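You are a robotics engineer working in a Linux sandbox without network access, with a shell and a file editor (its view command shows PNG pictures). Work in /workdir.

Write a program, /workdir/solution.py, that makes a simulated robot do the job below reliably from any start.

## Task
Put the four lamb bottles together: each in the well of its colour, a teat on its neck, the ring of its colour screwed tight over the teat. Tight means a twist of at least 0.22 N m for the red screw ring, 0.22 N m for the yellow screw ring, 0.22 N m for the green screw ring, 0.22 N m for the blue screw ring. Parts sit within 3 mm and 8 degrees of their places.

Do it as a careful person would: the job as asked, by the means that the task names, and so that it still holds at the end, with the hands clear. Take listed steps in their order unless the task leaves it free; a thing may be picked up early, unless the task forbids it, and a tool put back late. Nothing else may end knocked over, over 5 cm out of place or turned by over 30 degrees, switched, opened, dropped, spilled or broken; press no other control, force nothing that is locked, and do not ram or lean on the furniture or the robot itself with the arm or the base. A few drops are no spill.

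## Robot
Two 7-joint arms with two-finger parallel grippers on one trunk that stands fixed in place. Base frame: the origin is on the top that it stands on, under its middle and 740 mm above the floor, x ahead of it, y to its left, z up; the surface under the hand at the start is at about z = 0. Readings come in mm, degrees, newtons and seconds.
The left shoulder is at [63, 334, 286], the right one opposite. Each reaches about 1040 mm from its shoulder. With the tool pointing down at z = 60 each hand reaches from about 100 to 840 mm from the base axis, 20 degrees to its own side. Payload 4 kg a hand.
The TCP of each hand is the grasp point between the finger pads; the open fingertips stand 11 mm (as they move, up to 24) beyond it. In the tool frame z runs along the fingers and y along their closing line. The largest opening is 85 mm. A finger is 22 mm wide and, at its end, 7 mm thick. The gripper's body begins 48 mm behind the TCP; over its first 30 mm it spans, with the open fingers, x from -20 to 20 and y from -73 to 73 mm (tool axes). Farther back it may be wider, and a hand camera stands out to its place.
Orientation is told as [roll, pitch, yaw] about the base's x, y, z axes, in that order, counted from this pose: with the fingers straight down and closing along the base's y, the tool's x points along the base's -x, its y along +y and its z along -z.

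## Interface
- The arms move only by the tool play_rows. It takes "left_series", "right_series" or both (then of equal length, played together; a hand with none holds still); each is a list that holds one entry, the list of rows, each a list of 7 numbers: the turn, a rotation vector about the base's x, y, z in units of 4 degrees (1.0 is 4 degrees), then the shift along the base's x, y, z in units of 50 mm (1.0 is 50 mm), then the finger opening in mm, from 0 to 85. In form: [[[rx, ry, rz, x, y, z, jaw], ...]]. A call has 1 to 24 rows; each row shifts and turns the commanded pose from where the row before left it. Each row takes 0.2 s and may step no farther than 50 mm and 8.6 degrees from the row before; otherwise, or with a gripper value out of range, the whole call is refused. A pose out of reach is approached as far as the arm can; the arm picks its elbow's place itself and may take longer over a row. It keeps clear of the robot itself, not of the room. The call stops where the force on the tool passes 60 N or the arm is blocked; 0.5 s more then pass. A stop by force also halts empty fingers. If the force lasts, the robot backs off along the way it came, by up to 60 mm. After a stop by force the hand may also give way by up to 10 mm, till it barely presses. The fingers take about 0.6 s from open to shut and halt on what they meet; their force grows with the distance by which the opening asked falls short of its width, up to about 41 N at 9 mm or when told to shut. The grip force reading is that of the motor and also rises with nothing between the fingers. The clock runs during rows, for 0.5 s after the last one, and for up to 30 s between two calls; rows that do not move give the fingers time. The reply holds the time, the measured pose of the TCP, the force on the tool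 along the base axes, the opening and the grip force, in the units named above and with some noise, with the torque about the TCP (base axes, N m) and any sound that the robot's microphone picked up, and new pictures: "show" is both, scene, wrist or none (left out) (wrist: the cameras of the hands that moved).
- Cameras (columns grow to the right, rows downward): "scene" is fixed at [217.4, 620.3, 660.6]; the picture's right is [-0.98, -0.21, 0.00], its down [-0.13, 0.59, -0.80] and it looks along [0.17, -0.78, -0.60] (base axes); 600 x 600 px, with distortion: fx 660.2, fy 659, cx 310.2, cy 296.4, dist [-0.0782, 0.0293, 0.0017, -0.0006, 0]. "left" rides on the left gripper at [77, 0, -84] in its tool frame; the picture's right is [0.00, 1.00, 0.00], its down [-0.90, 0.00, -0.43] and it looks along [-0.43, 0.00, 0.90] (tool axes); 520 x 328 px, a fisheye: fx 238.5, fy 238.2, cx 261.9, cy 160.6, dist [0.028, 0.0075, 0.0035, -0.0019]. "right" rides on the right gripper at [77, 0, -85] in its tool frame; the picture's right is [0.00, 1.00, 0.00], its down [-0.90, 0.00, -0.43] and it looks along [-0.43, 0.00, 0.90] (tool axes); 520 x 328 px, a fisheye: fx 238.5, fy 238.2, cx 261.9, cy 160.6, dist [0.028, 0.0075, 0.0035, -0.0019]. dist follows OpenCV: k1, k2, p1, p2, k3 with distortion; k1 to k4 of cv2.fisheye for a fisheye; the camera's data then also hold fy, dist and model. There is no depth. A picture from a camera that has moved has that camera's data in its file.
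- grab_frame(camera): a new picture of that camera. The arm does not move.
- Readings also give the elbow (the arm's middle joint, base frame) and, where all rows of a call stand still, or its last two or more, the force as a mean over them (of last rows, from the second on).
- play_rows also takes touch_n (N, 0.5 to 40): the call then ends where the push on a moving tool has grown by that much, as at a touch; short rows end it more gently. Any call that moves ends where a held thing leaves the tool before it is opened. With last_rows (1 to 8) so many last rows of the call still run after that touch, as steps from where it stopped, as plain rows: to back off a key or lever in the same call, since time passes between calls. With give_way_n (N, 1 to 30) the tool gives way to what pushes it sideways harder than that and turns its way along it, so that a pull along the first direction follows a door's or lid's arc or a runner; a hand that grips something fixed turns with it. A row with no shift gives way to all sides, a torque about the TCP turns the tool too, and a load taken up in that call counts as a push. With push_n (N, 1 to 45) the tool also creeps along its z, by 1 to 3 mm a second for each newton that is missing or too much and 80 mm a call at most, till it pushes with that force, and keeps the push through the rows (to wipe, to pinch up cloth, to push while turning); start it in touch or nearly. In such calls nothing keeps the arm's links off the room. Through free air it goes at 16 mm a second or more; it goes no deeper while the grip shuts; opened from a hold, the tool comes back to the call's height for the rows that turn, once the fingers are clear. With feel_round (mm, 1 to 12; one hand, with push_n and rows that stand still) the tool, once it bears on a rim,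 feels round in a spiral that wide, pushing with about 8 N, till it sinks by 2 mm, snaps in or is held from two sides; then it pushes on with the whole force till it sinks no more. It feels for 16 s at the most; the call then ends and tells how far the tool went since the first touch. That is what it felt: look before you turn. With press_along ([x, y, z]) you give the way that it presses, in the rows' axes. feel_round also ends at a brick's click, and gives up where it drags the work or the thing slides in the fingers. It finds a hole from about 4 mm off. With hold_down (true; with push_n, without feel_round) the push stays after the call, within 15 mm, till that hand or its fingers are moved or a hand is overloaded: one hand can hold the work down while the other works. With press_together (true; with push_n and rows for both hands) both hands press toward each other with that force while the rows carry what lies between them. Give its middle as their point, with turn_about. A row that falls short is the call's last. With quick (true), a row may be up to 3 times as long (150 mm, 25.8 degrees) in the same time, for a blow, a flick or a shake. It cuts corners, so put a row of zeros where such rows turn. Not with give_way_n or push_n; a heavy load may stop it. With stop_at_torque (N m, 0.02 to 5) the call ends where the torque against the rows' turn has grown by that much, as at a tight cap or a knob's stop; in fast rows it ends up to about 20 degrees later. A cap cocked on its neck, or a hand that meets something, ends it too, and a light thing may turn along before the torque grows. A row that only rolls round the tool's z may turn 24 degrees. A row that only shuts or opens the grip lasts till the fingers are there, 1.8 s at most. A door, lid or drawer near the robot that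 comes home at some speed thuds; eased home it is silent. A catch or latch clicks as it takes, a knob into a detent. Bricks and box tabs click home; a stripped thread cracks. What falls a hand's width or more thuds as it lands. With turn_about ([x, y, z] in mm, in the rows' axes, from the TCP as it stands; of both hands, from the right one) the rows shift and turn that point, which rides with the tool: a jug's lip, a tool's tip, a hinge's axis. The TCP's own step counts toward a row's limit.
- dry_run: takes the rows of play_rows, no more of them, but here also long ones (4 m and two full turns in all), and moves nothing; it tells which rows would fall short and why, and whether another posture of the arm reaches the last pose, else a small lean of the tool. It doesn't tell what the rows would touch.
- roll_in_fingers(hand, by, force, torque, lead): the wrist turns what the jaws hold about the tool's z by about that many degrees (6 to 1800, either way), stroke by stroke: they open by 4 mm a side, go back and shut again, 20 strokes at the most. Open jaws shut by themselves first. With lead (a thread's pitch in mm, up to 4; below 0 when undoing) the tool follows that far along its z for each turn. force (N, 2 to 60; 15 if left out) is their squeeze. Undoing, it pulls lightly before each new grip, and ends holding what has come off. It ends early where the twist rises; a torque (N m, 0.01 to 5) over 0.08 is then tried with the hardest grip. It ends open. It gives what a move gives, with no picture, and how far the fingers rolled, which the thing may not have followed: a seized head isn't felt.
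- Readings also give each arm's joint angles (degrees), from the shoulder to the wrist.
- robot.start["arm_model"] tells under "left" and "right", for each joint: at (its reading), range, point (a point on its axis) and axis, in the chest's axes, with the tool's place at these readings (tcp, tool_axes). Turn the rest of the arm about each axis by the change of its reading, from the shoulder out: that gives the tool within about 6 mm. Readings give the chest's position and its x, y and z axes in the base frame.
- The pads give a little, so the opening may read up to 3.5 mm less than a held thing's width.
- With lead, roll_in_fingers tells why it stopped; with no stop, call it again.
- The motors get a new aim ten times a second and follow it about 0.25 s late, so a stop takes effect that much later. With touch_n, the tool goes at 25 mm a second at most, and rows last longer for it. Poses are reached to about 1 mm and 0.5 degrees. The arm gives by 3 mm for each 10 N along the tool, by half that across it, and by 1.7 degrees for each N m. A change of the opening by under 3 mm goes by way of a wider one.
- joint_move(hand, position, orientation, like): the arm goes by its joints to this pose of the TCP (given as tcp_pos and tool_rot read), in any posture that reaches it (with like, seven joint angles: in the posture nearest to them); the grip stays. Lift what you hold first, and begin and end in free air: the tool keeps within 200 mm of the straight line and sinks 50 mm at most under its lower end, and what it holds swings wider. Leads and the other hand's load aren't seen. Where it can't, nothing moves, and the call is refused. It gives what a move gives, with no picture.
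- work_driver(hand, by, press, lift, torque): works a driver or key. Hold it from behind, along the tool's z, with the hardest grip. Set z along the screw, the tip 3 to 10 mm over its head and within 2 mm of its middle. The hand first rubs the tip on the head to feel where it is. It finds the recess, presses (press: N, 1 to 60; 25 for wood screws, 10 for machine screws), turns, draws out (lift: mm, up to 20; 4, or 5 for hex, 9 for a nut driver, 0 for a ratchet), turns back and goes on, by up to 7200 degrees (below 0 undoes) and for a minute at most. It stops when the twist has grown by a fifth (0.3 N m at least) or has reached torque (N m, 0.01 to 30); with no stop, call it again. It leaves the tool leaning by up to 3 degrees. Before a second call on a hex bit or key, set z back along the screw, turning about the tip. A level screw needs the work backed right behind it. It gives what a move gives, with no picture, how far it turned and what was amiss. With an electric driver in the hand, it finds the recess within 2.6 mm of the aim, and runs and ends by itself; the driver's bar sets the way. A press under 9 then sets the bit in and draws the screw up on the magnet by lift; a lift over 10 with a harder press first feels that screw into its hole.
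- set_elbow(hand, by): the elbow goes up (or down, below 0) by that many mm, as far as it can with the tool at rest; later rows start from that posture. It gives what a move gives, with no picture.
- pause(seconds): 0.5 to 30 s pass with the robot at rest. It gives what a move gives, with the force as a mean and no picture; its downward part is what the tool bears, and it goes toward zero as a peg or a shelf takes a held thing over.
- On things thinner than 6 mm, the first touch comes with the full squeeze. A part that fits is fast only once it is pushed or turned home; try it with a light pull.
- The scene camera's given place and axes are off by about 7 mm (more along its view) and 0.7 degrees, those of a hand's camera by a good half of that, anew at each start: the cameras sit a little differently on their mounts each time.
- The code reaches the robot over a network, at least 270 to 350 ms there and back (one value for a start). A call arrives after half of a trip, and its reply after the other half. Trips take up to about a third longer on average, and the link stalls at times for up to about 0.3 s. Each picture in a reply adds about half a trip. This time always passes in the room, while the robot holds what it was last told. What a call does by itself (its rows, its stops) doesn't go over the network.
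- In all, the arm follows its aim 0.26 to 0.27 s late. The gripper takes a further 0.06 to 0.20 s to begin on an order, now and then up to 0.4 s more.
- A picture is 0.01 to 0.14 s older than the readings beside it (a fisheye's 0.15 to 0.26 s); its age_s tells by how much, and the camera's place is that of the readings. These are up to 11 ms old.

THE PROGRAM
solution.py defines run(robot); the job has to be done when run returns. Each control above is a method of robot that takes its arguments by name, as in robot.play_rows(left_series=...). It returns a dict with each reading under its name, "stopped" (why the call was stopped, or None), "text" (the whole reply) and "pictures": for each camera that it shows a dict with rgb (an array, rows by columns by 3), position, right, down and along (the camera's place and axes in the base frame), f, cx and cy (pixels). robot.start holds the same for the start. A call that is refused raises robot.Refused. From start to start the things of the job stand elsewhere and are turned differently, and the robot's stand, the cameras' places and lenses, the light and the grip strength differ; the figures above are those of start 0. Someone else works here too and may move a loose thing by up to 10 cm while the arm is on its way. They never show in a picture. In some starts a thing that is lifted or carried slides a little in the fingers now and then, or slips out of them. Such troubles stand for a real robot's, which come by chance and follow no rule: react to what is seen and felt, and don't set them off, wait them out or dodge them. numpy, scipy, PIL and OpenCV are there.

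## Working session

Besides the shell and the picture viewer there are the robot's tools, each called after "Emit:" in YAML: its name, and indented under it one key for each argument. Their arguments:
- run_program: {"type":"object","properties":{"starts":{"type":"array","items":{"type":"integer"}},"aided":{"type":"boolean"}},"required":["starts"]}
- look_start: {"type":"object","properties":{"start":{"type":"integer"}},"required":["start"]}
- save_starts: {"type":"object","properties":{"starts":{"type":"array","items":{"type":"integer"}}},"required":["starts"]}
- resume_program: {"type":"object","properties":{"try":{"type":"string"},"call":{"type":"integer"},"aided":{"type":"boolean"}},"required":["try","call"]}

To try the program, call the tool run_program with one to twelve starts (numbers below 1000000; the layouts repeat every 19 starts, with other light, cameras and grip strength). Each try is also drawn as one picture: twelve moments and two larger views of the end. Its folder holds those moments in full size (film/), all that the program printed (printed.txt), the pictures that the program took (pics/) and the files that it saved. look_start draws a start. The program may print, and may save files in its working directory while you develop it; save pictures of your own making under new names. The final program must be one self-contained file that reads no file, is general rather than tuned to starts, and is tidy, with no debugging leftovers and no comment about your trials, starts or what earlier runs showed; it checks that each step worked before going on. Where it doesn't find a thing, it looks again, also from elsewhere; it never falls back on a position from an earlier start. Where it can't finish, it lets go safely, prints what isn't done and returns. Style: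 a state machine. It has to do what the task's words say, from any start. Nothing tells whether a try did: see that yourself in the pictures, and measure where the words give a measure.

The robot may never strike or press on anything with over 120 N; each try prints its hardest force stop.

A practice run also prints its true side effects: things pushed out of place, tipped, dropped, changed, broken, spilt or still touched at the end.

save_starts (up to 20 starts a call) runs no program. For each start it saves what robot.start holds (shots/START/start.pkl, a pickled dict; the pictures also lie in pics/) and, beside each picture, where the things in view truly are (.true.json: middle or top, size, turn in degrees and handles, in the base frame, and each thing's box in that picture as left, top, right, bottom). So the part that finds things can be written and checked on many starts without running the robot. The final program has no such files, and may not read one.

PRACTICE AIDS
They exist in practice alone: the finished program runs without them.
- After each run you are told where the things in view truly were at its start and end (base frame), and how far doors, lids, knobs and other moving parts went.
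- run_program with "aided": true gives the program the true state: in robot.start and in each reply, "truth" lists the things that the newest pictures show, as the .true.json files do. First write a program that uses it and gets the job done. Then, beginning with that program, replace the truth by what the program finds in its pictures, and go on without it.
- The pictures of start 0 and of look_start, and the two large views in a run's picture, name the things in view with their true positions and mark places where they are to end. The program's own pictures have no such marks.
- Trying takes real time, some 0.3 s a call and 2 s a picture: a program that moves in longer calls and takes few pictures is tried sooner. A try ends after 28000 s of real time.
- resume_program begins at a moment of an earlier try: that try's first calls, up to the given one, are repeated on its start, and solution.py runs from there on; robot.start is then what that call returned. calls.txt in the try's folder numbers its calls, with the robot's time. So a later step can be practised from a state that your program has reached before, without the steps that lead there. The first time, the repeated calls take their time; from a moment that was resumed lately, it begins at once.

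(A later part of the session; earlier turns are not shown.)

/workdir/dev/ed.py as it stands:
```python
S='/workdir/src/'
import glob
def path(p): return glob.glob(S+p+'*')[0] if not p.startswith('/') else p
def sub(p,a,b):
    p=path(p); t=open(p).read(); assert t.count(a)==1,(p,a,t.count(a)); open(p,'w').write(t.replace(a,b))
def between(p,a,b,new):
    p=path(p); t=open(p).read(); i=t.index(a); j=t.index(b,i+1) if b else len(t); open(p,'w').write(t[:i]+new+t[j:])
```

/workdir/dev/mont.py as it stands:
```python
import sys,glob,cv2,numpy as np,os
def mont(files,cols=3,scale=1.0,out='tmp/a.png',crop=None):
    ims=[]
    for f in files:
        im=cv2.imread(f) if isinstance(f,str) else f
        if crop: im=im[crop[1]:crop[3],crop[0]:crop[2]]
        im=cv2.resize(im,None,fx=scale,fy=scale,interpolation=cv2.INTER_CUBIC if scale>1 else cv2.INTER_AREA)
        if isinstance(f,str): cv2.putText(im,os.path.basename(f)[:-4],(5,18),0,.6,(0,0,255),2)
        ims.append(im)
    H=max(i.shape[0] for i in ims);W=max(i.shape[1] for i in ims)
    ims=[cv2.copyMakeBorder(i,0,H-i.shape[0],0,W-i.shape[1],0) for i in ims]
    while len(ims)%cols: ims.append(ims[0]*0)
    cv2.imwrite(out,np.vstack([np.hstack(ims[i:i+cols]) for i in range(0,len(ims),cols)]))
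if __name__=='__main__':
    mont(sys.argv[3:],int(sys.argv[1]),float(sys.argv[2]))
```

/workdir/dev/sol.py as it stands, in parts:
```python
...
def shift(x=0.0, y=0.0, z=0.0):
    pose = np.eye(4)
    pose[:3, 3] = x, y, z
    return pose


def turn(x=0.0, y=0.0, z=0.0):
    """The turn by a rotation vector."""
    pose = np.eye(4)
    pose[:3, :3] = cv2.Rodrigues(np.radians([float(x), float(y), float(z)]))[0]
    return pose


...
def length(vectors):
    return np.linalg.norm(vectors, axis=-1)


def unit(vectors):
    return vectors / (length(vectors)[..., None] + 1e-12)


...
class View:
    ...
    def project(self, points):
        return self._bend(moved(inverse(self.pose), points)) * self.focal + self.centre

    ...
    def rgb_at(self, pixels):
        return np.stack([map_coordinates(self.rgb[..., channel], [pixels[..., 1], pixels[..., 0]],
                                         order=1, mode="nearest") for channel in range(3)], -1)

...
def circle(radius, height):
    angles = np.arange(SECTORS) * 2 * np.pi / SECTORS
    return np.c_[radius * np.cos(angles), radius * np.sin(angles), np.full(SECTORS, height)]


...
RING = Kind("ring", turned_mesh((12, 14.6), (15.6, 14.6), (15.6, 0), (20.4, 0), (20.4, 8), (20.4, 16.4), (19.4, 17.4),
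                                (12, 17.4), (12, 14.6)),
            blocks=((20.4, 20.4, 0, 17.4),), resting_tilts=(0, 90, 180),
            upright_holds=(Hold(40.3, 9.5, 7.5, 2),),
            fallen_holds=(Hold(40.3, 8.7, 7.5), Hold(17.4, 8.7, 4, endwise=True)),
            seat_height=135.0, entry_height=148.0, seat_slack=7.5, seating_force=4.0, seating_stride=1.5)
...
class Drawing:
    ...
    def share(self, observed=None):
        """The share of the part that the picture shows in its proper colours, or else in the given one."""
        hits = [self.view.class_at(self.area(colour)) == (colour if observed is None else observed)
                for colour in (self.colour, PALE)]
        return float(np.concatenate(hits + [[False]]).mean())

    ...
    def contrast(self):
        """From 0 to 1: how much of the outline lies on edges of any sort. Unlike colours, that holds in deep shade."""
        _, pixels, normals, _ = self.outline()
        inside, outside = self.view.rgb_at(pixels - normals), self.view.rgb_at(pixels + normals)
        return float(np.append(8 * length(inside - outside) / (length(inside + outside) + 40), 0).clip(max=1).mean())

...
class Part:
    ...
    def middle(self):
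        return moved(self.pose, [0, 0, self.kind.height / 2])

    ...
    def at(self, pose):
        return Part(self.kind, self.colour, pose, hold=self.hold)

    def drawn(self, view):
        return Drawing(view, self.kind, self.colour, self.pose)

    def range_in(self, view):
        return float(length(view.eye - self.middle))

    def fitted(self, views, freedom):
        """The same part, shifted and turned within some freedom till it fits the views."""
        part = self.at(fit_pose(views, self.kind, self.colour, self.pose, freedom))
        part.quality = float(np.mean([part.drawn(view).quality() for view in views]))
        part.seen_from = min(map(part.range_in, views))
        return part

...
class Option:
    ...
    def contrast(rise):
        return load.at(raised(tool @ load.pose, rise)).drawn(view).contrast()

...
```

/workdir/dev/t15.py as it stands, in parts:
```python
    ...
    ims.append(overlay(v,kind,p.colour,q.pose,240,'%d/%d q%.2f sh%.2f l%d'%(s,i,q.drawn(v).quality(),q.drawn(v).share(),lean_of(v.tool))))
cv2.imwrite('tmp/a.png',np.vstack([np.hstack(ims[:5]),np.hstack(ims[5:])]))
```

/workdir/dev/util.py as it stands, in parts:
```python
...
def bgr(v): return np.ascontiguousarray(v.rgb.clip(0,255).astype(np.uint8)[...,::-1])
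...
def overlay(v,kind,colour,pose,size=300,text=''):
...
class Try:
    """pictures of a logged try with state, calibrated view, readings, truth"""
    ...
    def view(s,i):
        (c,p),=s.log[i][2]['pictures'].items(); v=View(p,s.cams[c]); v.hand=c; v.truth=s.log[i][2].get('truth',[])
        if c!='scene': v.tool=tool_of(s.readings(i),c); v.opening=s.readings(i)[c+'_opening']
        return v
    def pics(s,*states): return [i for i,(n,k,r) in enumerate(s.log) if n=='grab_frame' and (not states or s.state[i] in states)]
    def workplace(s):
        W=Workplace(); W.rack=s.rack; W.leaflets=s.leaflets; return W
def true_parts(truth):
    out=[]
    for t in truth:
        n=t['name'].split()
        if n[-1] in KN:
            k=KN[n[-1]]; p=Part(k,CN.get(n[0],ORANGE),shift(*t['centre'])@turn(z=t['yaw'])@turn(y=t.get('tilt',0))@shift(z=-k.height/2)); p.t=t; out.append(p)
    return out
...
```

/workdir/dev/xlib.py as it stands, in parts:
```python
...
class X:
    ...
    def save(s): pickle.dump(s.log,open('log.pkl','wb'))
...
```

```bash
cd /workdir; python3 dev/story.py 13 33 | cut -c1-1300; echo ======; python3 dev/story.py 13 29 | sed 's/\(search | \)\{2,\}/searches | /g' | cut -c1-1300
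```

```text
29: | DROP yellow bottle carry | examine [(2, [505, 426, 60] | TRUE<yellow bottle [567, 707, 26] t90> | loose+ red bottle [764 503 64] t0 q71 | examine [(2, [464, 434, 20] | examine [(2, [549, 714, 20] | loose+ yellow bottle [566 705 25] t90 q80 | approach red bottle [764 503 64] t0 q71 (52, 22, 12) | grip | seat | seated red bottle  | 
69: | DROP green bottle hover | examine [(3, [435, 342, 60] | TRUE<green bottle [334, 600, 26] t90> | loose+ teat [562 316 27] t0 q94; blue ring [470 236 8] t0 q50 | examine [(3, [401, 376, 20] | examine [(3, [325, 653, 20] | cpu 5.0 | loose+ green bottle [333 598 25] t89 q84; yellow ring [466 432 22] t48 q89; red ring [532 498 21] t49 q80; green ring [400 375 28] t45 q58; blue ring [339 314 28] t43 q49 | approach blue bottle [615 788 64] t0 q59 (52, 22, 12) | grip | seat | seated blue bottle  | TRUE<green bottle [332, 600, 26] t90> | TRUE<green bottle [333, 600, 172] t90> | examine [(3, [472, 593, 20] | loose+ green bottle [470 592 64] t0 q65 | approach green bottle [470 592 64] t0 q65 (52, 22, 0) | loose- blue ring [470 236 8] t0 q50 | grip | seat | seated green bottle  | TRUE<yellow bottle [566, 706, 171] t90> | examine [(2, [437, 698, 20] | loose+ yellow bottle [438 695 64] t0 q52 | approach yellow bottle [438 695 64] t0 q52 (52, 22, 0) | grip | seat | seated yellow bottle  | 
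199: | DROP teat carry | examine [(5, [386, 153, 20] | TRUE<rubber teat [415, 44, 11] t102> | loose+ teat [414 43 8] t104 q71 | approach teat [278 443 27] t0 q92 (12, 22, 0) | grip | seat | seated teat  | 245:SETBACK the teat cannot be gripped as was planned | approach teat [414 46 8] t104 q84 (12, 22, -38) | grip | TRUE<rubber teat [415, 45, 11] t101> | set_down | TRUE<rubber teat [414, 45, 86] t101> | examine [(5, [120, -115, 20] | loose+ teat [119 -115 27] t0 q92 | search | search | search | search | search | search | search | search | search | search | cpu 5.1 | examine [(5, [539, 427, 20] | approach teat [119 -115 27] t0 q92 (12, 22, 0) | grip | seat | seated teat  | 
424: | DROP red ring lift | approach green ring [232 134 8] t0 q65 (40, 22, 0) | loose+ red ring [403 188 8] t0 q75 | grip | 
438: | DROP green ring carry | approach red ring [403 188 8] t0 q75 (40, 22, 0) | grip | seat | loose- red ring [543 498 21] t49 q38 | seated red ring  | review | loose- green ring [400 375 28] t45 q58 | examine [(3, [435, 342, 200] | reach_for_ring | run_ring_down | tighten | check_ring | seated green ring  | review | finish
======

29: | DROP yellow bottle carry | examine [(2, [266, -260, 60] | loose+ yellow bottle [238 -224 114] t0 q65 | loose- teat [136 -436 27] t0 q92; red bottle [173 -264 64] t0 q30 | examine [(1, [148, -259, 20] | loose+ teat [136 -436 27] t0 q93; red bottle [173 -263 64] t0 q59 | approach blue bottle [473 20 64] t0 q51 (52, 22, 0) | grip | 
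52: | DROP blue bottle lift | examine [(4, [474, 23, 20] | loose+ blue bottle [475 26 64] t0 q76 | approach blue bottle [475 26 64] t0 q76 (52, 22, 0) | grip | seat | seated blue bottle  | examine [(2, [165, -214, 20] | loose+ teat [156 -604 27] t0 q83; yellow bottle [238 -223 114] t0 q60 | cpu 227.7 | approach green ring [398 -397 8] t0 q71 (40, 22, 0) | grip | seat | seated green ring  | review | loose- red bottle [174 -263 63] t0 q31; yellow bottle [238 -223 114] t0 q60 | examine [(2, [265, -261, 60] | loose+ yellow bottle [238 -223 114] t0 q53 | searches | loose+ red bottle [174 -264 64] t0 q50 | cpu 221.4 | review | loose- yellow bottle [238 -223 114] t0 q61; red bottle [174 -264 64] t0 q50 | examine [(2, [265, -261, 60] | loose+ yellow bottle [238 -224 114] t0 q61 | loose- teat [137 -436 27] t0 q90 | examine [(1, [149, -257, 20] | loose+ teat [138 -436 27] t0 q90; red bottle [173 -263 64] t0 q50 | cpu 232.1 | review | finish
```

```bash
cd /workdir && python3 dev/story.py 13 24 | sed 's/\(search | \)\{2,\}/searches | /g' | cut -c1-1700
```

```text
43: | DROP green bottle lift | examine [(3, [648, -626, 20] | loose+ green bottle [649 -626 64] t0 q75 | approach green bottle [649 -626 64] t0 q75 (52, 22, 0) | loose- blue bottle [718 -493 64] t0 q57 | grip | 
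60: | DROP green bottle carry | examine [(3, [476, -333, 60] | TRUE<green bottle [592, -70, 26] t90> | loose+ blue bottle [718 -496 64] t0 q64 | examine [(3, [449, -261, 20] | examine [(3, [607, -74, 20] | cpu 4.2 | loose+ green bottle [592 -70 25] t89 q80; green ring [435 -264 15] t131 q54 | approach blue bottle [718 -496 64] t0 q64 (52, 22, 0) | grip | seat | seated blue bottle  | TRUE<green bottle [591, -69, 170] t90> | examine [(3, [243, 23, 20] | loose+ green bottle [244 22 64] t0 q54 | approach green bottle [244 22 64] t0 q54 (52, 22, 0) | grip | seat | seated green bottle  | 
199: | DROP teat hover | examine [(5, [538, -420, 150] | TRUE<rubber teat [637, -253, 11] t102> | loose+ teat [629 -264 27] t0 q41 | approach teat [629 -264 27] t0 q41 (12, 22, 0) | 210:SETBACK the teat is not where it was seen | loose- teat [629 -264 27] t0 q41 | examine [(5, [629, -265, 20] | loose+ teat [637 -253 9] t104 q90 | approach teat [637 -253 9] t104 q90 (20, 22, -30) | loose+ green ring [421 -266 15] t131 q30 | loose- green ring [435 -264 15] t131 q54; blue ring [484 -99 8] t0 q62 | grip | 221:SETBACK the fingers closed to 29 mm on the teat | approach teat [636 -254 9] t104 q79 (20, 22, -30) | grip | TRUE<rubber teat [636, -255, 12] t97> | set_down | TRUE<rubber teat [636, -255, 86] t98> | TRUE<rubber teat [768, -374, 103] t7> | examine [(5, [768, -371, 20] | loose+ blue ring [485 -96 8] t0 q54; teat [768 -371 27] t0 q94; yellow ring [506 -320 26] t142 q47; red ring [558 -395 11] t36 q47 | approach teat [768 -371 27] t0 q94 (12, 22, 0) | loose+ red ring [548 -386 11] t36 q54 | loose- red ring [558 -395 11] t36 q47 | grip | 
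253: | DROP teat carry | examine [(5, [605, -414, 60] | TRUE<rubber teat [702, -428, 11] t102> | loose+ teat [689 -423 27] t0 q48 | approach teat [689 -423 27] t0 q48 (12, 22, 0) | 264:SETBACK the teat is not where it was seen | loose- teat [689 -423 27] t0 q48 | examine [(5, [690, -423, 20] | loose+ teat [702 -428 10] t101 q84 | approach teat [702 -428 10] t101 q84 (20, 22, 0) | grip | 275:SETBACK the fingers closed to 29 mm on the teat | approach teat [702 -428 10] t101 q80 (20, 22, 0) | grip | TRUE<rubber teat [700, -427, 13] t94> | set_down | TRUE<rubber teat [700, -425, 84] t94> | TRUE<rubber teat [734, -264, 85] t94> | examine [(5, [736, -264, 20] | TRUE<rubber teat [737, -264, 11] t102> | loose+ teat [737 -264 10] t102 q85 | approach teat [737 -264 10] t102 q85 (20, 22, 0) | grip | 301:SETBACK the fingers closed to 29 mm on the teat | approach teat [736 -264 10] t102 q76 (20, 22, 0) | grip | 308:SETBACK the fingers closed to 29 mm on the teat | approach teat [736 -265 10] t102 q88 (20, 22, -30) | grip | 315:SETBACK the fingers closed to 29 mm on the teat | approach teat [736 -265 10] t102 q89 (20, 22, 30) | grip | 322:SETBACK the fingers closed to 29 mm on the teat | approach teat [736 -265 10] t102 q86 (20, 22, 38) | grip | 332:SETBACK the fingers closed to 29 mm on the teat | approach teat [739 -264 10] t102 q93 (20, 22, -38) | grip | 339:SETBACK the fingers closed to 29 mm on the teat | approach teat [739 -264 10] t102 q81 (20, 22, 0) | grip | 349:SETBACK the fingers closed to 29 mm on the teat | approach teat [738 -265 10] t102 q86 (20, 22, 0) | TRUE<rubber teat [736, -269, 11] t102> | grip | 357:SETBACK the fingers closed to 29 mm on the teat | approach teat [
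```

```bash
cd /workdir && F='s/\(search | \)\{2,\}/searches | /g'; python3 dev/story.py 13 20 130 999 | sed "$F" | cut -c1-1000; echo =====; python3 dev/story.py 13 23 | sed "$F" | cut -c1-1100 | tail -1; echo =====; python3 dev/story.py 13 31 | sed "$F" | tail -1| cut -c1-1500
```

```text
TRUE<red bottle [421, 12, 26] t90> | TRUE<red bottle [422, 14, 170] t90> | examine [(1, [313, 205, 20] | loose+ red bottle [311 204 64] t0 q68 | approach red bottle [311 204 64] t0 q68 (52, 22, 0) | grip | seat | seated red bottle  | 
204: | DROP teat carry | examine [(5, [208, -56, 55] | TRUE<rubber teat [132, -11, 11] t102> | loose+ teat [138 -24 27] t0 q42; red ring [129 -461 8] t0 q62 | approach teat [138 -24 27] t0 q42 (12, 22, 0) | grip | 218:SETBACK the fingers closed to 0 mm on the teat | approach teat [139 -22 27] t0 q42 (12, 22, 0) | 222:SETBACK the teat is not where it was seen | loose- teat [139 -22 27] t0 q42 | examine [(5, [139, -23, 20] | loose+ blue ring [256 -377 8] t0 q52; teat [131 -11 10] t102 q82 | approach teat [202 -305 27] t0 q36 (12, 22, 0) | grip | seat | seated teat  | 254:SETBACK the fingers closed to 29 mm on the teat | approach teat [130 -12 10] t102 q90 (20, 22, 12) | grip | 264:SETBACK the fingers closed to 29 mm on the teat | approach teat [131 -12 10] t102 q92 (20, 22, 0) | grip | 274:SETBACK the fingers closed to 29 mm on the teat | approach teat [131 -12 10] t102 q93 (54, 22, 22) | grip | TRUE<rubber teat [129, -10, 14] t98> | set_down | TRUE<rubber teat [129, -9, 85] t97> | TRUE<
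332: | DROP teat carry | examine [(5, [191, 276, 20] | TRUE<rubber teat [159, 387, 11] t102> | loose+ teat [158 386 11] t101 q77 | approach teat [158 386 11] t101 q77 (20, 9, 46) | grip | 349:SETBACK the fingers closed to 29 mm on the teat | approach teat [159 386 11] t101 q97 (20, 22, -46) | REFUSED joint_move it found no way there; nothing moved [166, 365, 90] [-6.3611093629270335e-15, -46, 107] | 352:SETBACK joint_move was refused: it found no way there; nothing moved | approach teat [159 386 11] t101 q97 (54, 22, -30) | grip | 364:SETBACK the left hand fell short: stopped in row 3 (left hand): the held thing left the tool; the commanded pose is now the measured one | set_down | 365:SETBACK the teat has slipped out of the fingers | examine [(5, [155, 385, 20] | TRUE<rubber teat [118, 487, 11] t102> | loose+ teat [116 486 10] t98 q89 | approach green ring [129 -181 8] t0 q69 (40, 22, 0) | grip | seat | seated green ring  | review | loose- teat [116 486 10] t98 q89 | examine [(5, [264
=====
69: | DROP green bottle hover | examine [(3, [265, -150, 60] | TRUE<rubber teat [349, -99, 11] t102> | TRUE<yellow bottle [476, -157, 64] t40> | TRUE<green bottle [371, -153, 43] t119> | loose+ green ring [354 -153 90] t91 q35 | examine [(3, [346, -164, 20] | loose+ green bottle [370 -154 42] t118 q79 | loose- green ring [354 -153 90] t91 q35 | approach blue bottle [439 56 64] t0 q69 (52, 22, 0) | loose- teat [291 -332 27] t0 q89 | grip | seat | seated blue bottle  | TRUE<yellow bottle [476, -156, 204] t41> | examine [(2, [615, 154, 20] | loose+ yellow bottle [616 152 64] t0 q58 | approach yellow bottle [616 152 64] t0 q58 (52, 22, 0) | grip | seat | seated yellow bottle  | 136:SETBACK the green bottle is not where it was seen | loose+ teat [291 -332 27] t0 q54 | loose- green bottle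 [370 -153 42] t118 q41 | examine [(3, [371, -154, 20] | loose+ green bottle [369 -153 43] t119 q88 | approach green bottle [369 -153 43] t119 q88 (52, 22, -46) | 149:SETBACK the green bottle is not where it was seen | loose- green bottle [369 -153 43] t119 q88 | examine [(3, [369, -154, 20] | loose+ green
=====
280: | DROP red ring carry | examine [(1, [215, -223, 195] | TRUE<red ring [219, -228, 172] t52> | examine [(5, [189, -249, 20] | loose+ red ring [219 -228 173] t52 q65 | examine [(5, [35, -136, 20] | searches | examine [(5, [101, -175, 20] | examine [(5, [381, -376, 20] | examine [(5, [92, -215, 20] | loose+ teat [211 -217 158] t26 q31 | cpu 4.0 | approach teat [211 -217 158] t26 q31 (54, 22, -46) | 316:SETBACK the teat is not where it was seen | loose- teat [211 -217 158] t26 q31 | examine [(5, [212, -217, 150] | examine [(5, [150, -290, 20] | loose- red ring [219 -228 172] t49 q73 | examine [(5, [368, -389, 20] | search | examine [(5, [244, -287, 20] | loose+ teat [70 -31 27] t0 q56 | approach green ring [349 -369 8] t0 q62 (40, 22, -12) | grip | seat | seated green ring  | review | loose- teat [70 -31 27] t0 q56; teat [284 -353 9] t93 q80 | examine [(5, [215, -311, 150] | loose+ teat [289 -340 27] t0 q58; red ring [219 -228 173] t49 q67 | examine [(5, [169, -79, 20] | examine [(5, [172, -245, 20] | loose+ teat [212 -216 157] t27 q33; teat [212 -216 156] t27 q34 | loose- teat [289 -340 27] t0 q58 | cpu 4.5 | approach teat [212 -216 156] t27 q34 (54, 22, -46) | 404:SETBACK the teat is not where it was seen | examine [(5, [213, -217, 205] | examine [(5, [287, -342, 20] | loose+ teat [286 -354 10] t103 q71 | cpu 4.7 | approach teat [286 -354 10] t103 q71 (54, 22, -38) | grip | TRUE<rubber teat [286, -354, 15] t92> | set_down | TRUE<rubber teat [286, -354, 88] t92>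 | TRUE<rubb
```

```bash
cd /workdir && cat > dev/pics.py <<'EOF'
# usage: pics.py RUN start:call ... -> tmp/a.png (nearest picture at or after the call)
from util import *
ims=[]; cache={}
for a in sys.argv[2:]:
    s,i=map(int,a.split(':')); T=cache[s]=cache.get(s) or Try(int(sys.argv[1]),s); i=min(j for j in T.pics() if j>=i); im=bgr(T.view(i)); im=((im/255.)**.75*255).astype(np.uint8)
    cv2.putText(im,'%d/%d %s'%(s,i,T.state[i]),(4,14),0,.5,(255,255,255),1); ims.append(im)
c=min(len(ims),2); ims+=[0*ims[0]]*(-len(ims)%c); cv2.imwrite('tmp/a.png',np.vstack([np.hstack(ims[i:i+c]) for i in range(0,len(ims),c)]))
EOF
python3 - <<'EOF'
import sys; sys.path.insert(0,'/workdir/dev')
from util import *
T=Try(13,33); print([i for i in T.pics('examine') if 69<i<110])
T=Try(13,23); print([i for i in T.pics('examine')][:12])
EOF
```

```text
[75, 77, 79, 81, 83, 85]
[48, 51, 55, 58, 75, 77, 79, 82, 115, 118, 141, 144]
```

```bash
cd /workdir && python3 dev/pics.py 13 33:83 33:85 23:141 23:149 31:283 31:287
```

```text
(no output)
```

View /workdir/tmp/a.png

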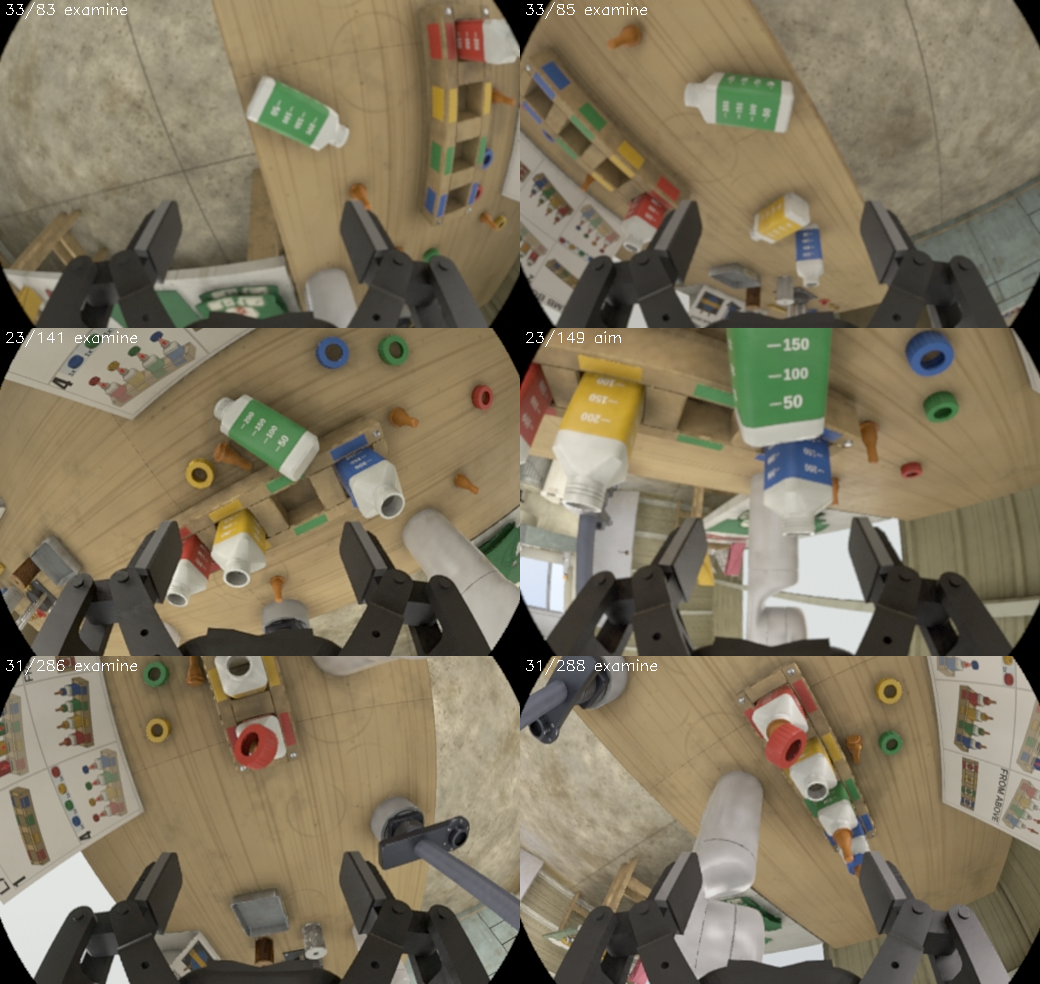

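```bash
cd /workdir && F='s/\(search | \)\{2,\}/searches | /g; s/TRUE<[a-z]* ring \[[^]]*, \([5-9][0-9]\|[0-9][0-9][0-9]\)\] t[0-9]*> | //g'; python3 dev/story.py 13 21 | sed "$F" | tail -2 | cut -c1-1900; echo =====; python3 dev/story.py 13 19 | sed "$F" | tail -2 | cut -c1-1500; for s in 19 21; do grep SETBACK runs/013_start$s/trace.txt | sed 's/[0-9]\+ mm/N mm/' | cut -c1-90 | sort | uniq -c | sort -rn | head -5; done
```

```text
593: | DROP blue ring carry | examine [(4, [263, -437, 195] | TRUE<blue ring [251, -527, 9] t180> | loose+ blue ring [253 -524 8] t0 q47 | approach yellow ring [235 -627 8] t0 q67 (40, 22, 0) | grip | seat | seated yellow ring  | examine [(4, [265, -646, 20] | TRUE<blue ring [265, -645, 9] t180> | loose+ blue ring [265 -641 8] t0 q44 | approach blue ring [265 -641 8] t0 q44 (40, 22, 0) | loose+ blue ring [265 -644 8] t180 q70 | loose- red ring [85 -609 8] t0 q80; blue ring [265 -641 8] t0 q44 | grip | set_down | examine [(4, [266, -647, 20] | loose+ red ring [85 -609 8] t0 q71; blue ring [262 -648 8] t0 q45 | approach blue ring [262 -648 8] t0 q45 (40, 22, 0) | 688:SETBACK the blue ring is not where it was seen | loose- blue ring [262 -648 8] t0 q45 | examine [(4, [262, -648, 20] | loose+ blue ring [269 -645 8] t0 q37 | approach blue ring [269 -645 8] t0 q37 (40, 22, 0) | 697:SETBACK the blue ring is not where it was seen | loose- blue ring [269 -645 8] t0 q37 | examine [(4, [270, -646, 20] | loose+ blue ring [262 -645 8] t0 q46 | approach blue ring [262 -645 8] t0 q46 (40, 22, 0) | 706:SETBACK the blue ring is not where it was seen | loose- blue ring [262 -645 8] t0 q46 | examine [(4, [262, -645, 20] | loose+ blue ring [269 -647 8] t0 q37 | approach blue ring [269 -647 8] t0 q37 (40, 22, 0) | 715:SETBACK the blue ring is not where it was seen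 | loose- blue ring [269 -647 8] t0 q37 | examine [(4, [270, -647, 20] | loose+ blue ring [265 -648 8] t0 q52 | approach blue ring [265 -648 8] t0 q52 (40, 22, 0) | loose+ blue ring [266 -646 8] t180 q71 | loose- blue ring [265 -648 8] t0 q52 | grip | set_down | examine [(4, [266, -646, 20] | loose+ blue ring [263 -649 8] t0 q45 | approach blue ring [263 -649 8] t0 q45 (40, 22, 0) | 744:SETBACK the blue ring is not where it was seen | loose- blue ring [263 -649 8] t0 q45 | examine [(4, [264, -650, 20] | loose+ blue ring [265 -646
852: | DROP red ring carry | examine [(1, [265, -173, 195] | loose+ red ring [287 -228 69] t93 q74 | approach blue ring [264 -645 8] t178 q54 (40, 22, -38) | loose+ blue ring [263 -645 8] t1 q45 | loose- blue ring [264 -645 8] t178 q54 | grip | set_down | examine [(4, [265, -646, 20] | loose+ blue ring [262 -648 8] t0 q42 | examine [(5, [220, -157, 20] | search | examine [(5, [171, -502, 20] | approach blue ring [262 -648 8] t0 q42 (40, 22, 0) | loose+ blue ring [266 -644 8] t180 q69 | loose- blue ring [262 -648 8] t0 q42 | grip | set_down | examine [(4, [264, -646, 20] | loose+ blue ring [263 -650 8] t0 q41 | approach blue ring [263 -650 8] t0 q41 (40, 22, 0) | 915:SETBACK the blue ring is not where it was seen | loose- blue ring [263 -650 8] t0 q41 | examine [(4, [263, -650, 20] | loose+ blue ring [259 -646 8] t0 q46 | approach blue ring [259 -646 8] t0 q46 (40, 22, 0) | loose+ blue ring [263 -645 8] t180 q69 | loose- blue ring [259 -646 8] t0 q46 | grip | set_down | examine [(4, [166, -745, 20] | TRUE<blue ring [167, -746, 9] t180> | loose+ blue ring [163 -747 8] t0 q40 | approach blue ring [163 -747 8] t0 q40 (40, 22, 0) | 945:SETBACK the blue ring is not where it was seen | loose- blue ring [163 -747 8] t0 q40 | examine [(4, [164, -748, 20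] | loose+ blue ring [170 -746 8] t0 q41 | approach blue ring [170 -746 8] t0 q41 (40, 22, 0) | 954:SETBACK the blue ring is not where it was seen | loose- blue ring [170 -746 8] t0 q41 | examine [(4, [171, -747, 20] | loose+ blue ring [162 -745 8] t0 q47 | approach blue ring [162 -745 8] t0 q47 (40, 22, 0) | loose+ blue ring [166 -746 8] t180 q72 | loose- blue ring [162 -745 8] t0 q47 | grip | set_down | examine [(4, [165, -745, 20] | loose+ blue ring [165 -746 8] t0 q42 | approach blue ring [165 -746 8] t0 q42 (40, 22, 0) | loose+ blue ring [166 -745 8] t180 q61 | loose- blue ring [165 -746 8] t0 q42 | grip | set_down | examin
=====
430: | DROP blue ring carry | examine [(4, [265, -187, 195] | TRUE<blue ring [-2, -293, 9] t180> | search | examine [(4, [-0, -290, 20] | loose+ blue ring [-2 -290 8] t0 q44; green ring [216 -98 29] t43 q65 | search | examine [(5, [274, -73, 20] | approach green ring [167 -404 8] t0 q75 (40, 22, -12) | grip | seat | loose- green ring [216 -98 29] t43 q65 | seated green ring  | 561:SETBACK the blue ring turns without getting snug | examine [(4, [264, -187, 195] | reach_for_ring | run_ring_down | 613:SETBACK the blue ring turns without getting snug | examine [(4, [265, -187, 195] | reach_for_ring | run_ring_down | 656:SETBACK the blue ring turns without getting snug | examine [(4, [265, -186, 195] | reach_for_ring | run_ring_down | 698:SETBACK the blue ring turns without getting snug | examine [(4, [267, -186, 195] | reach_for_ring | run_ring_down | 741:SETBACK the blue ring turns without getting snug | examine [(4, [266, -188, 195] | reach_for_ring | run_ring_down | 809:SETBACK the blue ring turns without getting snug | examine [(4, [265, -189, 195] | reach_for_ring | run_ring_down | 877:SETBACK the blue ring turns without getting snug | examine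 [(4, [265, -189, 195] | reach_for_ring | run_ring_down | 921:SETBACK the blue ring turns without getting snug | examine [(4, [265, -189, 195] | reach_for_ring | run_ring_down | 963:SETBACK the blue ring turns without getting snug | examine [(4, [265, -188, 195] | reach_for_ring | run_ring_down | 1007:SETBACK the blue ring turns without
1573: | DROP blue ring carry | examine [(4, [334, -53, 20] | loose+ blue ring [355 -11 8] t0 q71 | approach blue ring [355 -11 8] t0 q71 (40, 22, 0) | grip | seat | seated blue ring  | review | finish
     18   SETBACK the blue ring turns without getting snug
      6   SETBACK dropped
      3   SETBACK the rubber teat is not where it was seen
      2   SETBACK the fingers closed to N mm on the rubber teat
      2   SETBACK the blue ring is not where it was seen
     11   SETBACK the blue ring is not where it was seen
     10   SETBACK the fingers closed to N mm on the green bottle
      9   SETBACK the fingers closed to N mm on the rubber teat
      5   SETBACK dropped
      3   SETBACK the rubber teat cannot be gripped as was planned
```

```bash
cd /workdir && cat > dev/t18.py <<'EOF'
from util import *
rows=[]; ims=[]
for run,s in [(13,19),(13,21),(13,31),(13,24),(11,13),(11,11),(11,6),(12,16),(12,18)]:
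    T=Try(run,s); W=T.workplace(); n=0
    for i in T.pics('aim','approach','examine','grip'):
        v=T.view(i); P=true_parts(v.truth)
        for p in P:
            if p.kind is RING and p.middle[2]<11 and p.t['tilt'] in(0,180) and p.range_in(v)<380 and (p.t['tilt'] or p.range_in(v)<230 or i%5==0):
                if p.drawn(v).share()<0.6: continue
                up=p.at(shift(*p.middle[:2])).fitted([v],[10,10,0,0,0,0]); dn=p.at(shift(*p.middle[:2],RING.height)@turn(y=180)).fitted([v],[10,10,0,0,0,0])
                m=(up.quality-dn.quality)*(1 if p.t['tilt']==0 else -1); ang=np.degrees(np.arccos(unit(v.eye-p.middle)[2]))
                c=(up.drawn(v).contrast()-dn.drawn(v).contrast())*(1 if p.t['tilt']==0 else -1)
                rows.append((p.t['tilt'],m,ang,p.range_in(v),run,s,i,c,p.colour))
                if p.t['tilt'] and p.range_in(v)<260 and (s==19 or n<4): n+=1; ims.append(overlay(v,RING,p.colour,dn.pose,200,'%d/%d m%.2f a%d'%(s,i,m,ang)))
R=np.array(rows); np.save('tmp/flip.npy',R)
for t in(0,180):
  for lo,hi in((0,150),(150,230),(230,380)):
    out=[]
    for a,b in((0,10),(10,20),(20,35),(35,50),(50,90)):
        m=R[(R[:,0]==t)&(R[:,3]>lo)&(R[:,3]<=hi)&(R[:,2]>a)&(R[:,2]<=b),1]
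        out.append('a%d n%d min%.2f med%.2f'%(a,len(m),m.min(),np.median(m)) if len(m) else '-')
    print(t,hi,' | '.join(out))
ims=(ims+[0*ims[0]]*12)[:12]; cv2.imwrite('tmp/a.png',np.vstack([np.hstack(ims[:6]),np.hstack(ims[6:])]))
EOF
python3 dev/t18.py
```

```text
0 150 a0 n1 min0.42 med0.42 | a10 n3 min0.27 med0.32 | a20 n2 min0.27 med0.43 | a35 n30 min0.17 med0.31 | a50 n6 min0.04 med0.13
0 230 a0 n2 min0.14 med0.17 | a10 n9 min0.14 med0.32 | a20 n52 min0.16 med0.37 | a35 n27 min0.20 med0.27 | a50 n17 min-0.01 med0.12
0 380 a0 n2 min0.01 med0.11 | a10 n3 min0.10 med0.21 | a20 n11 min0.22 med0.29 | a35 n8 min0.12 med0.20 | a50 n12 min-0.05 med0.01
180 150 a0 n1 min0.07 med0.07 | - | - | a35 n13 min-0.03 med0.06 | a50 n3 min-0.02 med0.01
180 230 a0 n1 min0.07 med0.07 | - | a20 n35 min0.10 med0.26 | - | a50 n3 min-0.02 med0.04
180 380 a0 n8 min-0.18 med0.02 | a10 n17 min-0.00 med0.16 | a20 n20 min-0.01 med0.09 | a35 n10 min0.00 med0.04 | -
```

View /workdir/tmp/a.png

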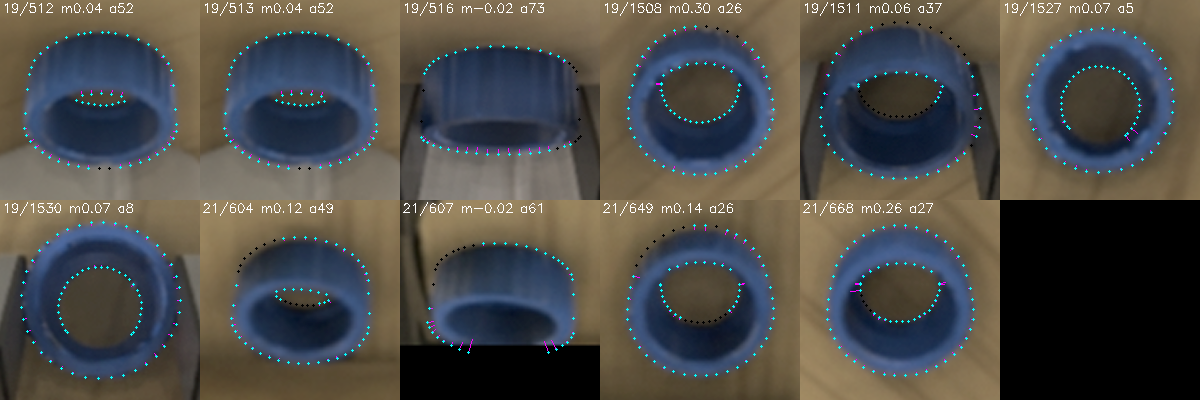

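```bash
cd /workdir && python3 - <<'EOF'
import sys; sys.path.insert(0,'/workdir/dev')
from ed import *
T='/workdir/dev/t18.py'
sub(T,"c=(up.drawn(v).contrast()-dn.drawn(v).contrast())*(1 if p.t['tilt']==0 else -1)","""best=max(up,dn,key=lambda q:q.quality); B=[v.rgb_at(v.project(circle(r,RING.height)+best.middle*[1,1,0])) for r in(13.9,17.6)]
                c=np.median(length(B[0]-B[1])/length(B[1]))""")
sub(T,"(R[:,2]<=b),1]","(R[:,2]<=b),7]"); sub(T,"min%.2f med%.2f'%(a,len(m),m.min(),np.median(m))","%.2f %.2f %.2f'%(a,len(m),m.min(),np.median(m),m.max())")
EOF
python3 dev/t18.py
```

```text
0 150 a0 n1 0.01 0.01 0.01 | a10 n3 0.01 0.01 0.05 | a20 n2 0.02 0.02 0.02 | a35 n30 0.01 0.05 0.11 | a50 n6 0.10 0.13 0.18
0 230 a0 n2 0.01 0.01 0.01 | a10 n9 0.01 0.02 0.02 | a20 n52 0.01 0.03 0.04 | a35 n27 0.01 0.03 0.08 | a50 n17 0.02 0.05 0.13
0 380 a0 n2 0.02 0.03 0.03 | a10 n3 0.02 0.03 0.06 | a20 n11 0.03 0.07 0.12 | a35 n8 0.04 0.07 0.13 | a50 n12 0.03 0.08 0.18
180 150 a0 n1 0.48 0.48 0.48 | - | - | a35 n13 0.44 0.57 0.65 | a50 n3 0.22 0.57 0.62
180 230 a0 n1 0.61 0.61 0.61 | - | a20 n35 0.54 0.60 0.64 | - | a50 n3 0.38 0.39 0.47
180 380 a0 n8 0.42 0.46 0.48 | a10 n17 0.38 0.45 0.51 | a20 n20 0.39 0.46 0.50 | a35 n10 0.40 0.47 0.52 | -
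```

```bash
cd /workdir && python3 dev/story.py 13 21 0 140 | cut -c1-1300; python3 - <<'EOF'
import sys; sys.path.insert(0,'/workdir/dev')
from util import *
T=Try(13,21); last=None
for i,(n,k,r) in enumerate(T.log):
    if isinstance(r,dict):
        for t in r.get('truth',[]):
            if t['name']=='red screw ring' and i>850 and t['centre']!=last: last=t['centre']; print(i,last,t['tilt'])
EOF
for r in 11 12; do python3 dev/slides.py $r | grep "left the tool" | cut -c1-20,70-; done
```

```text
search | search | examine [(4, [220, -439, 20] | search | loose+ blue bottle [231 52 64] t0 q65 | loose- blue ring [247 73 8] t0 q43 | approach red bottle [224 -36 64] t0 q34 (52, 22, 0) | grip | seat | seated red bottle  | 
73: | DROP yellow bottle hover | examine [(2, [265, -261, 60] | approach green bottle [438 -96 64] t0 q44 (52, 22, 12) | grip | 88:SETBACK the green bottle has slipped out of the fingers | examine [(3, [437, -96, 20] | TRUE<green bottle [496, 13, 33] t90> | loose+ green ring [479 7 45] t29 q35 | examine [(3, [495, 30, 20] | loose+ green bottle [495 12 32] t90 q87 | loose- green ring [479 7 45] t29 q35 | approach green bottle [495 12 32] t90 q87 (52, 22, -38) | grip | 103:SETBACK the fingers closed to 66 mm on the green bottle | approach green bottle [495 12 32] t90 q66 (52, 22, 38) | grip | 111:SETBACK the fingers closed to 66 mm on the green bottle | approach green bottle [495 13 32] t90 q75 (52, 22, -22) | TRUE<green bottle [495, 13, 33] t90> | grip | 121:SETBACK the fingers closed to 66 mm on the green bottle | approach green bottle [495 12 32] t90 q75 (52, 22, -12) | grip | 132:SETBACK the fingers closed to 67 mm on the green bottle | approach green bottle [495 12 32] t90 q75 (52, 22, -46) | 137:SETBACK the green bottle is not where it was seen | loose-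 green bottle [495 12 32] t90 q75 | examine [(3, [496, 12, 20]
851 [211.0, -389.0, 252.0] 2
852 [275.0, -216.0, 219.0] 0
853 [287.0, -227.0, 70.0] 90
   10 152 None stoppe comm [ 310.7 -627.1  192.8] 0.0 blue screw ring
   13 27 None stoppetool; [414.5  16.5 232.9] 0.0 yellow bottle
   2 123 None stoppe comm [224.9 -36.3 233.4] 0.1 0
   5 55 None stoppedool; [ 717.  -493.3  228. ] 0.0 blue bottle
   18 149 thud stoppe comm [ 265.4 -337.8  258.3] 0.1 rubber teat
```

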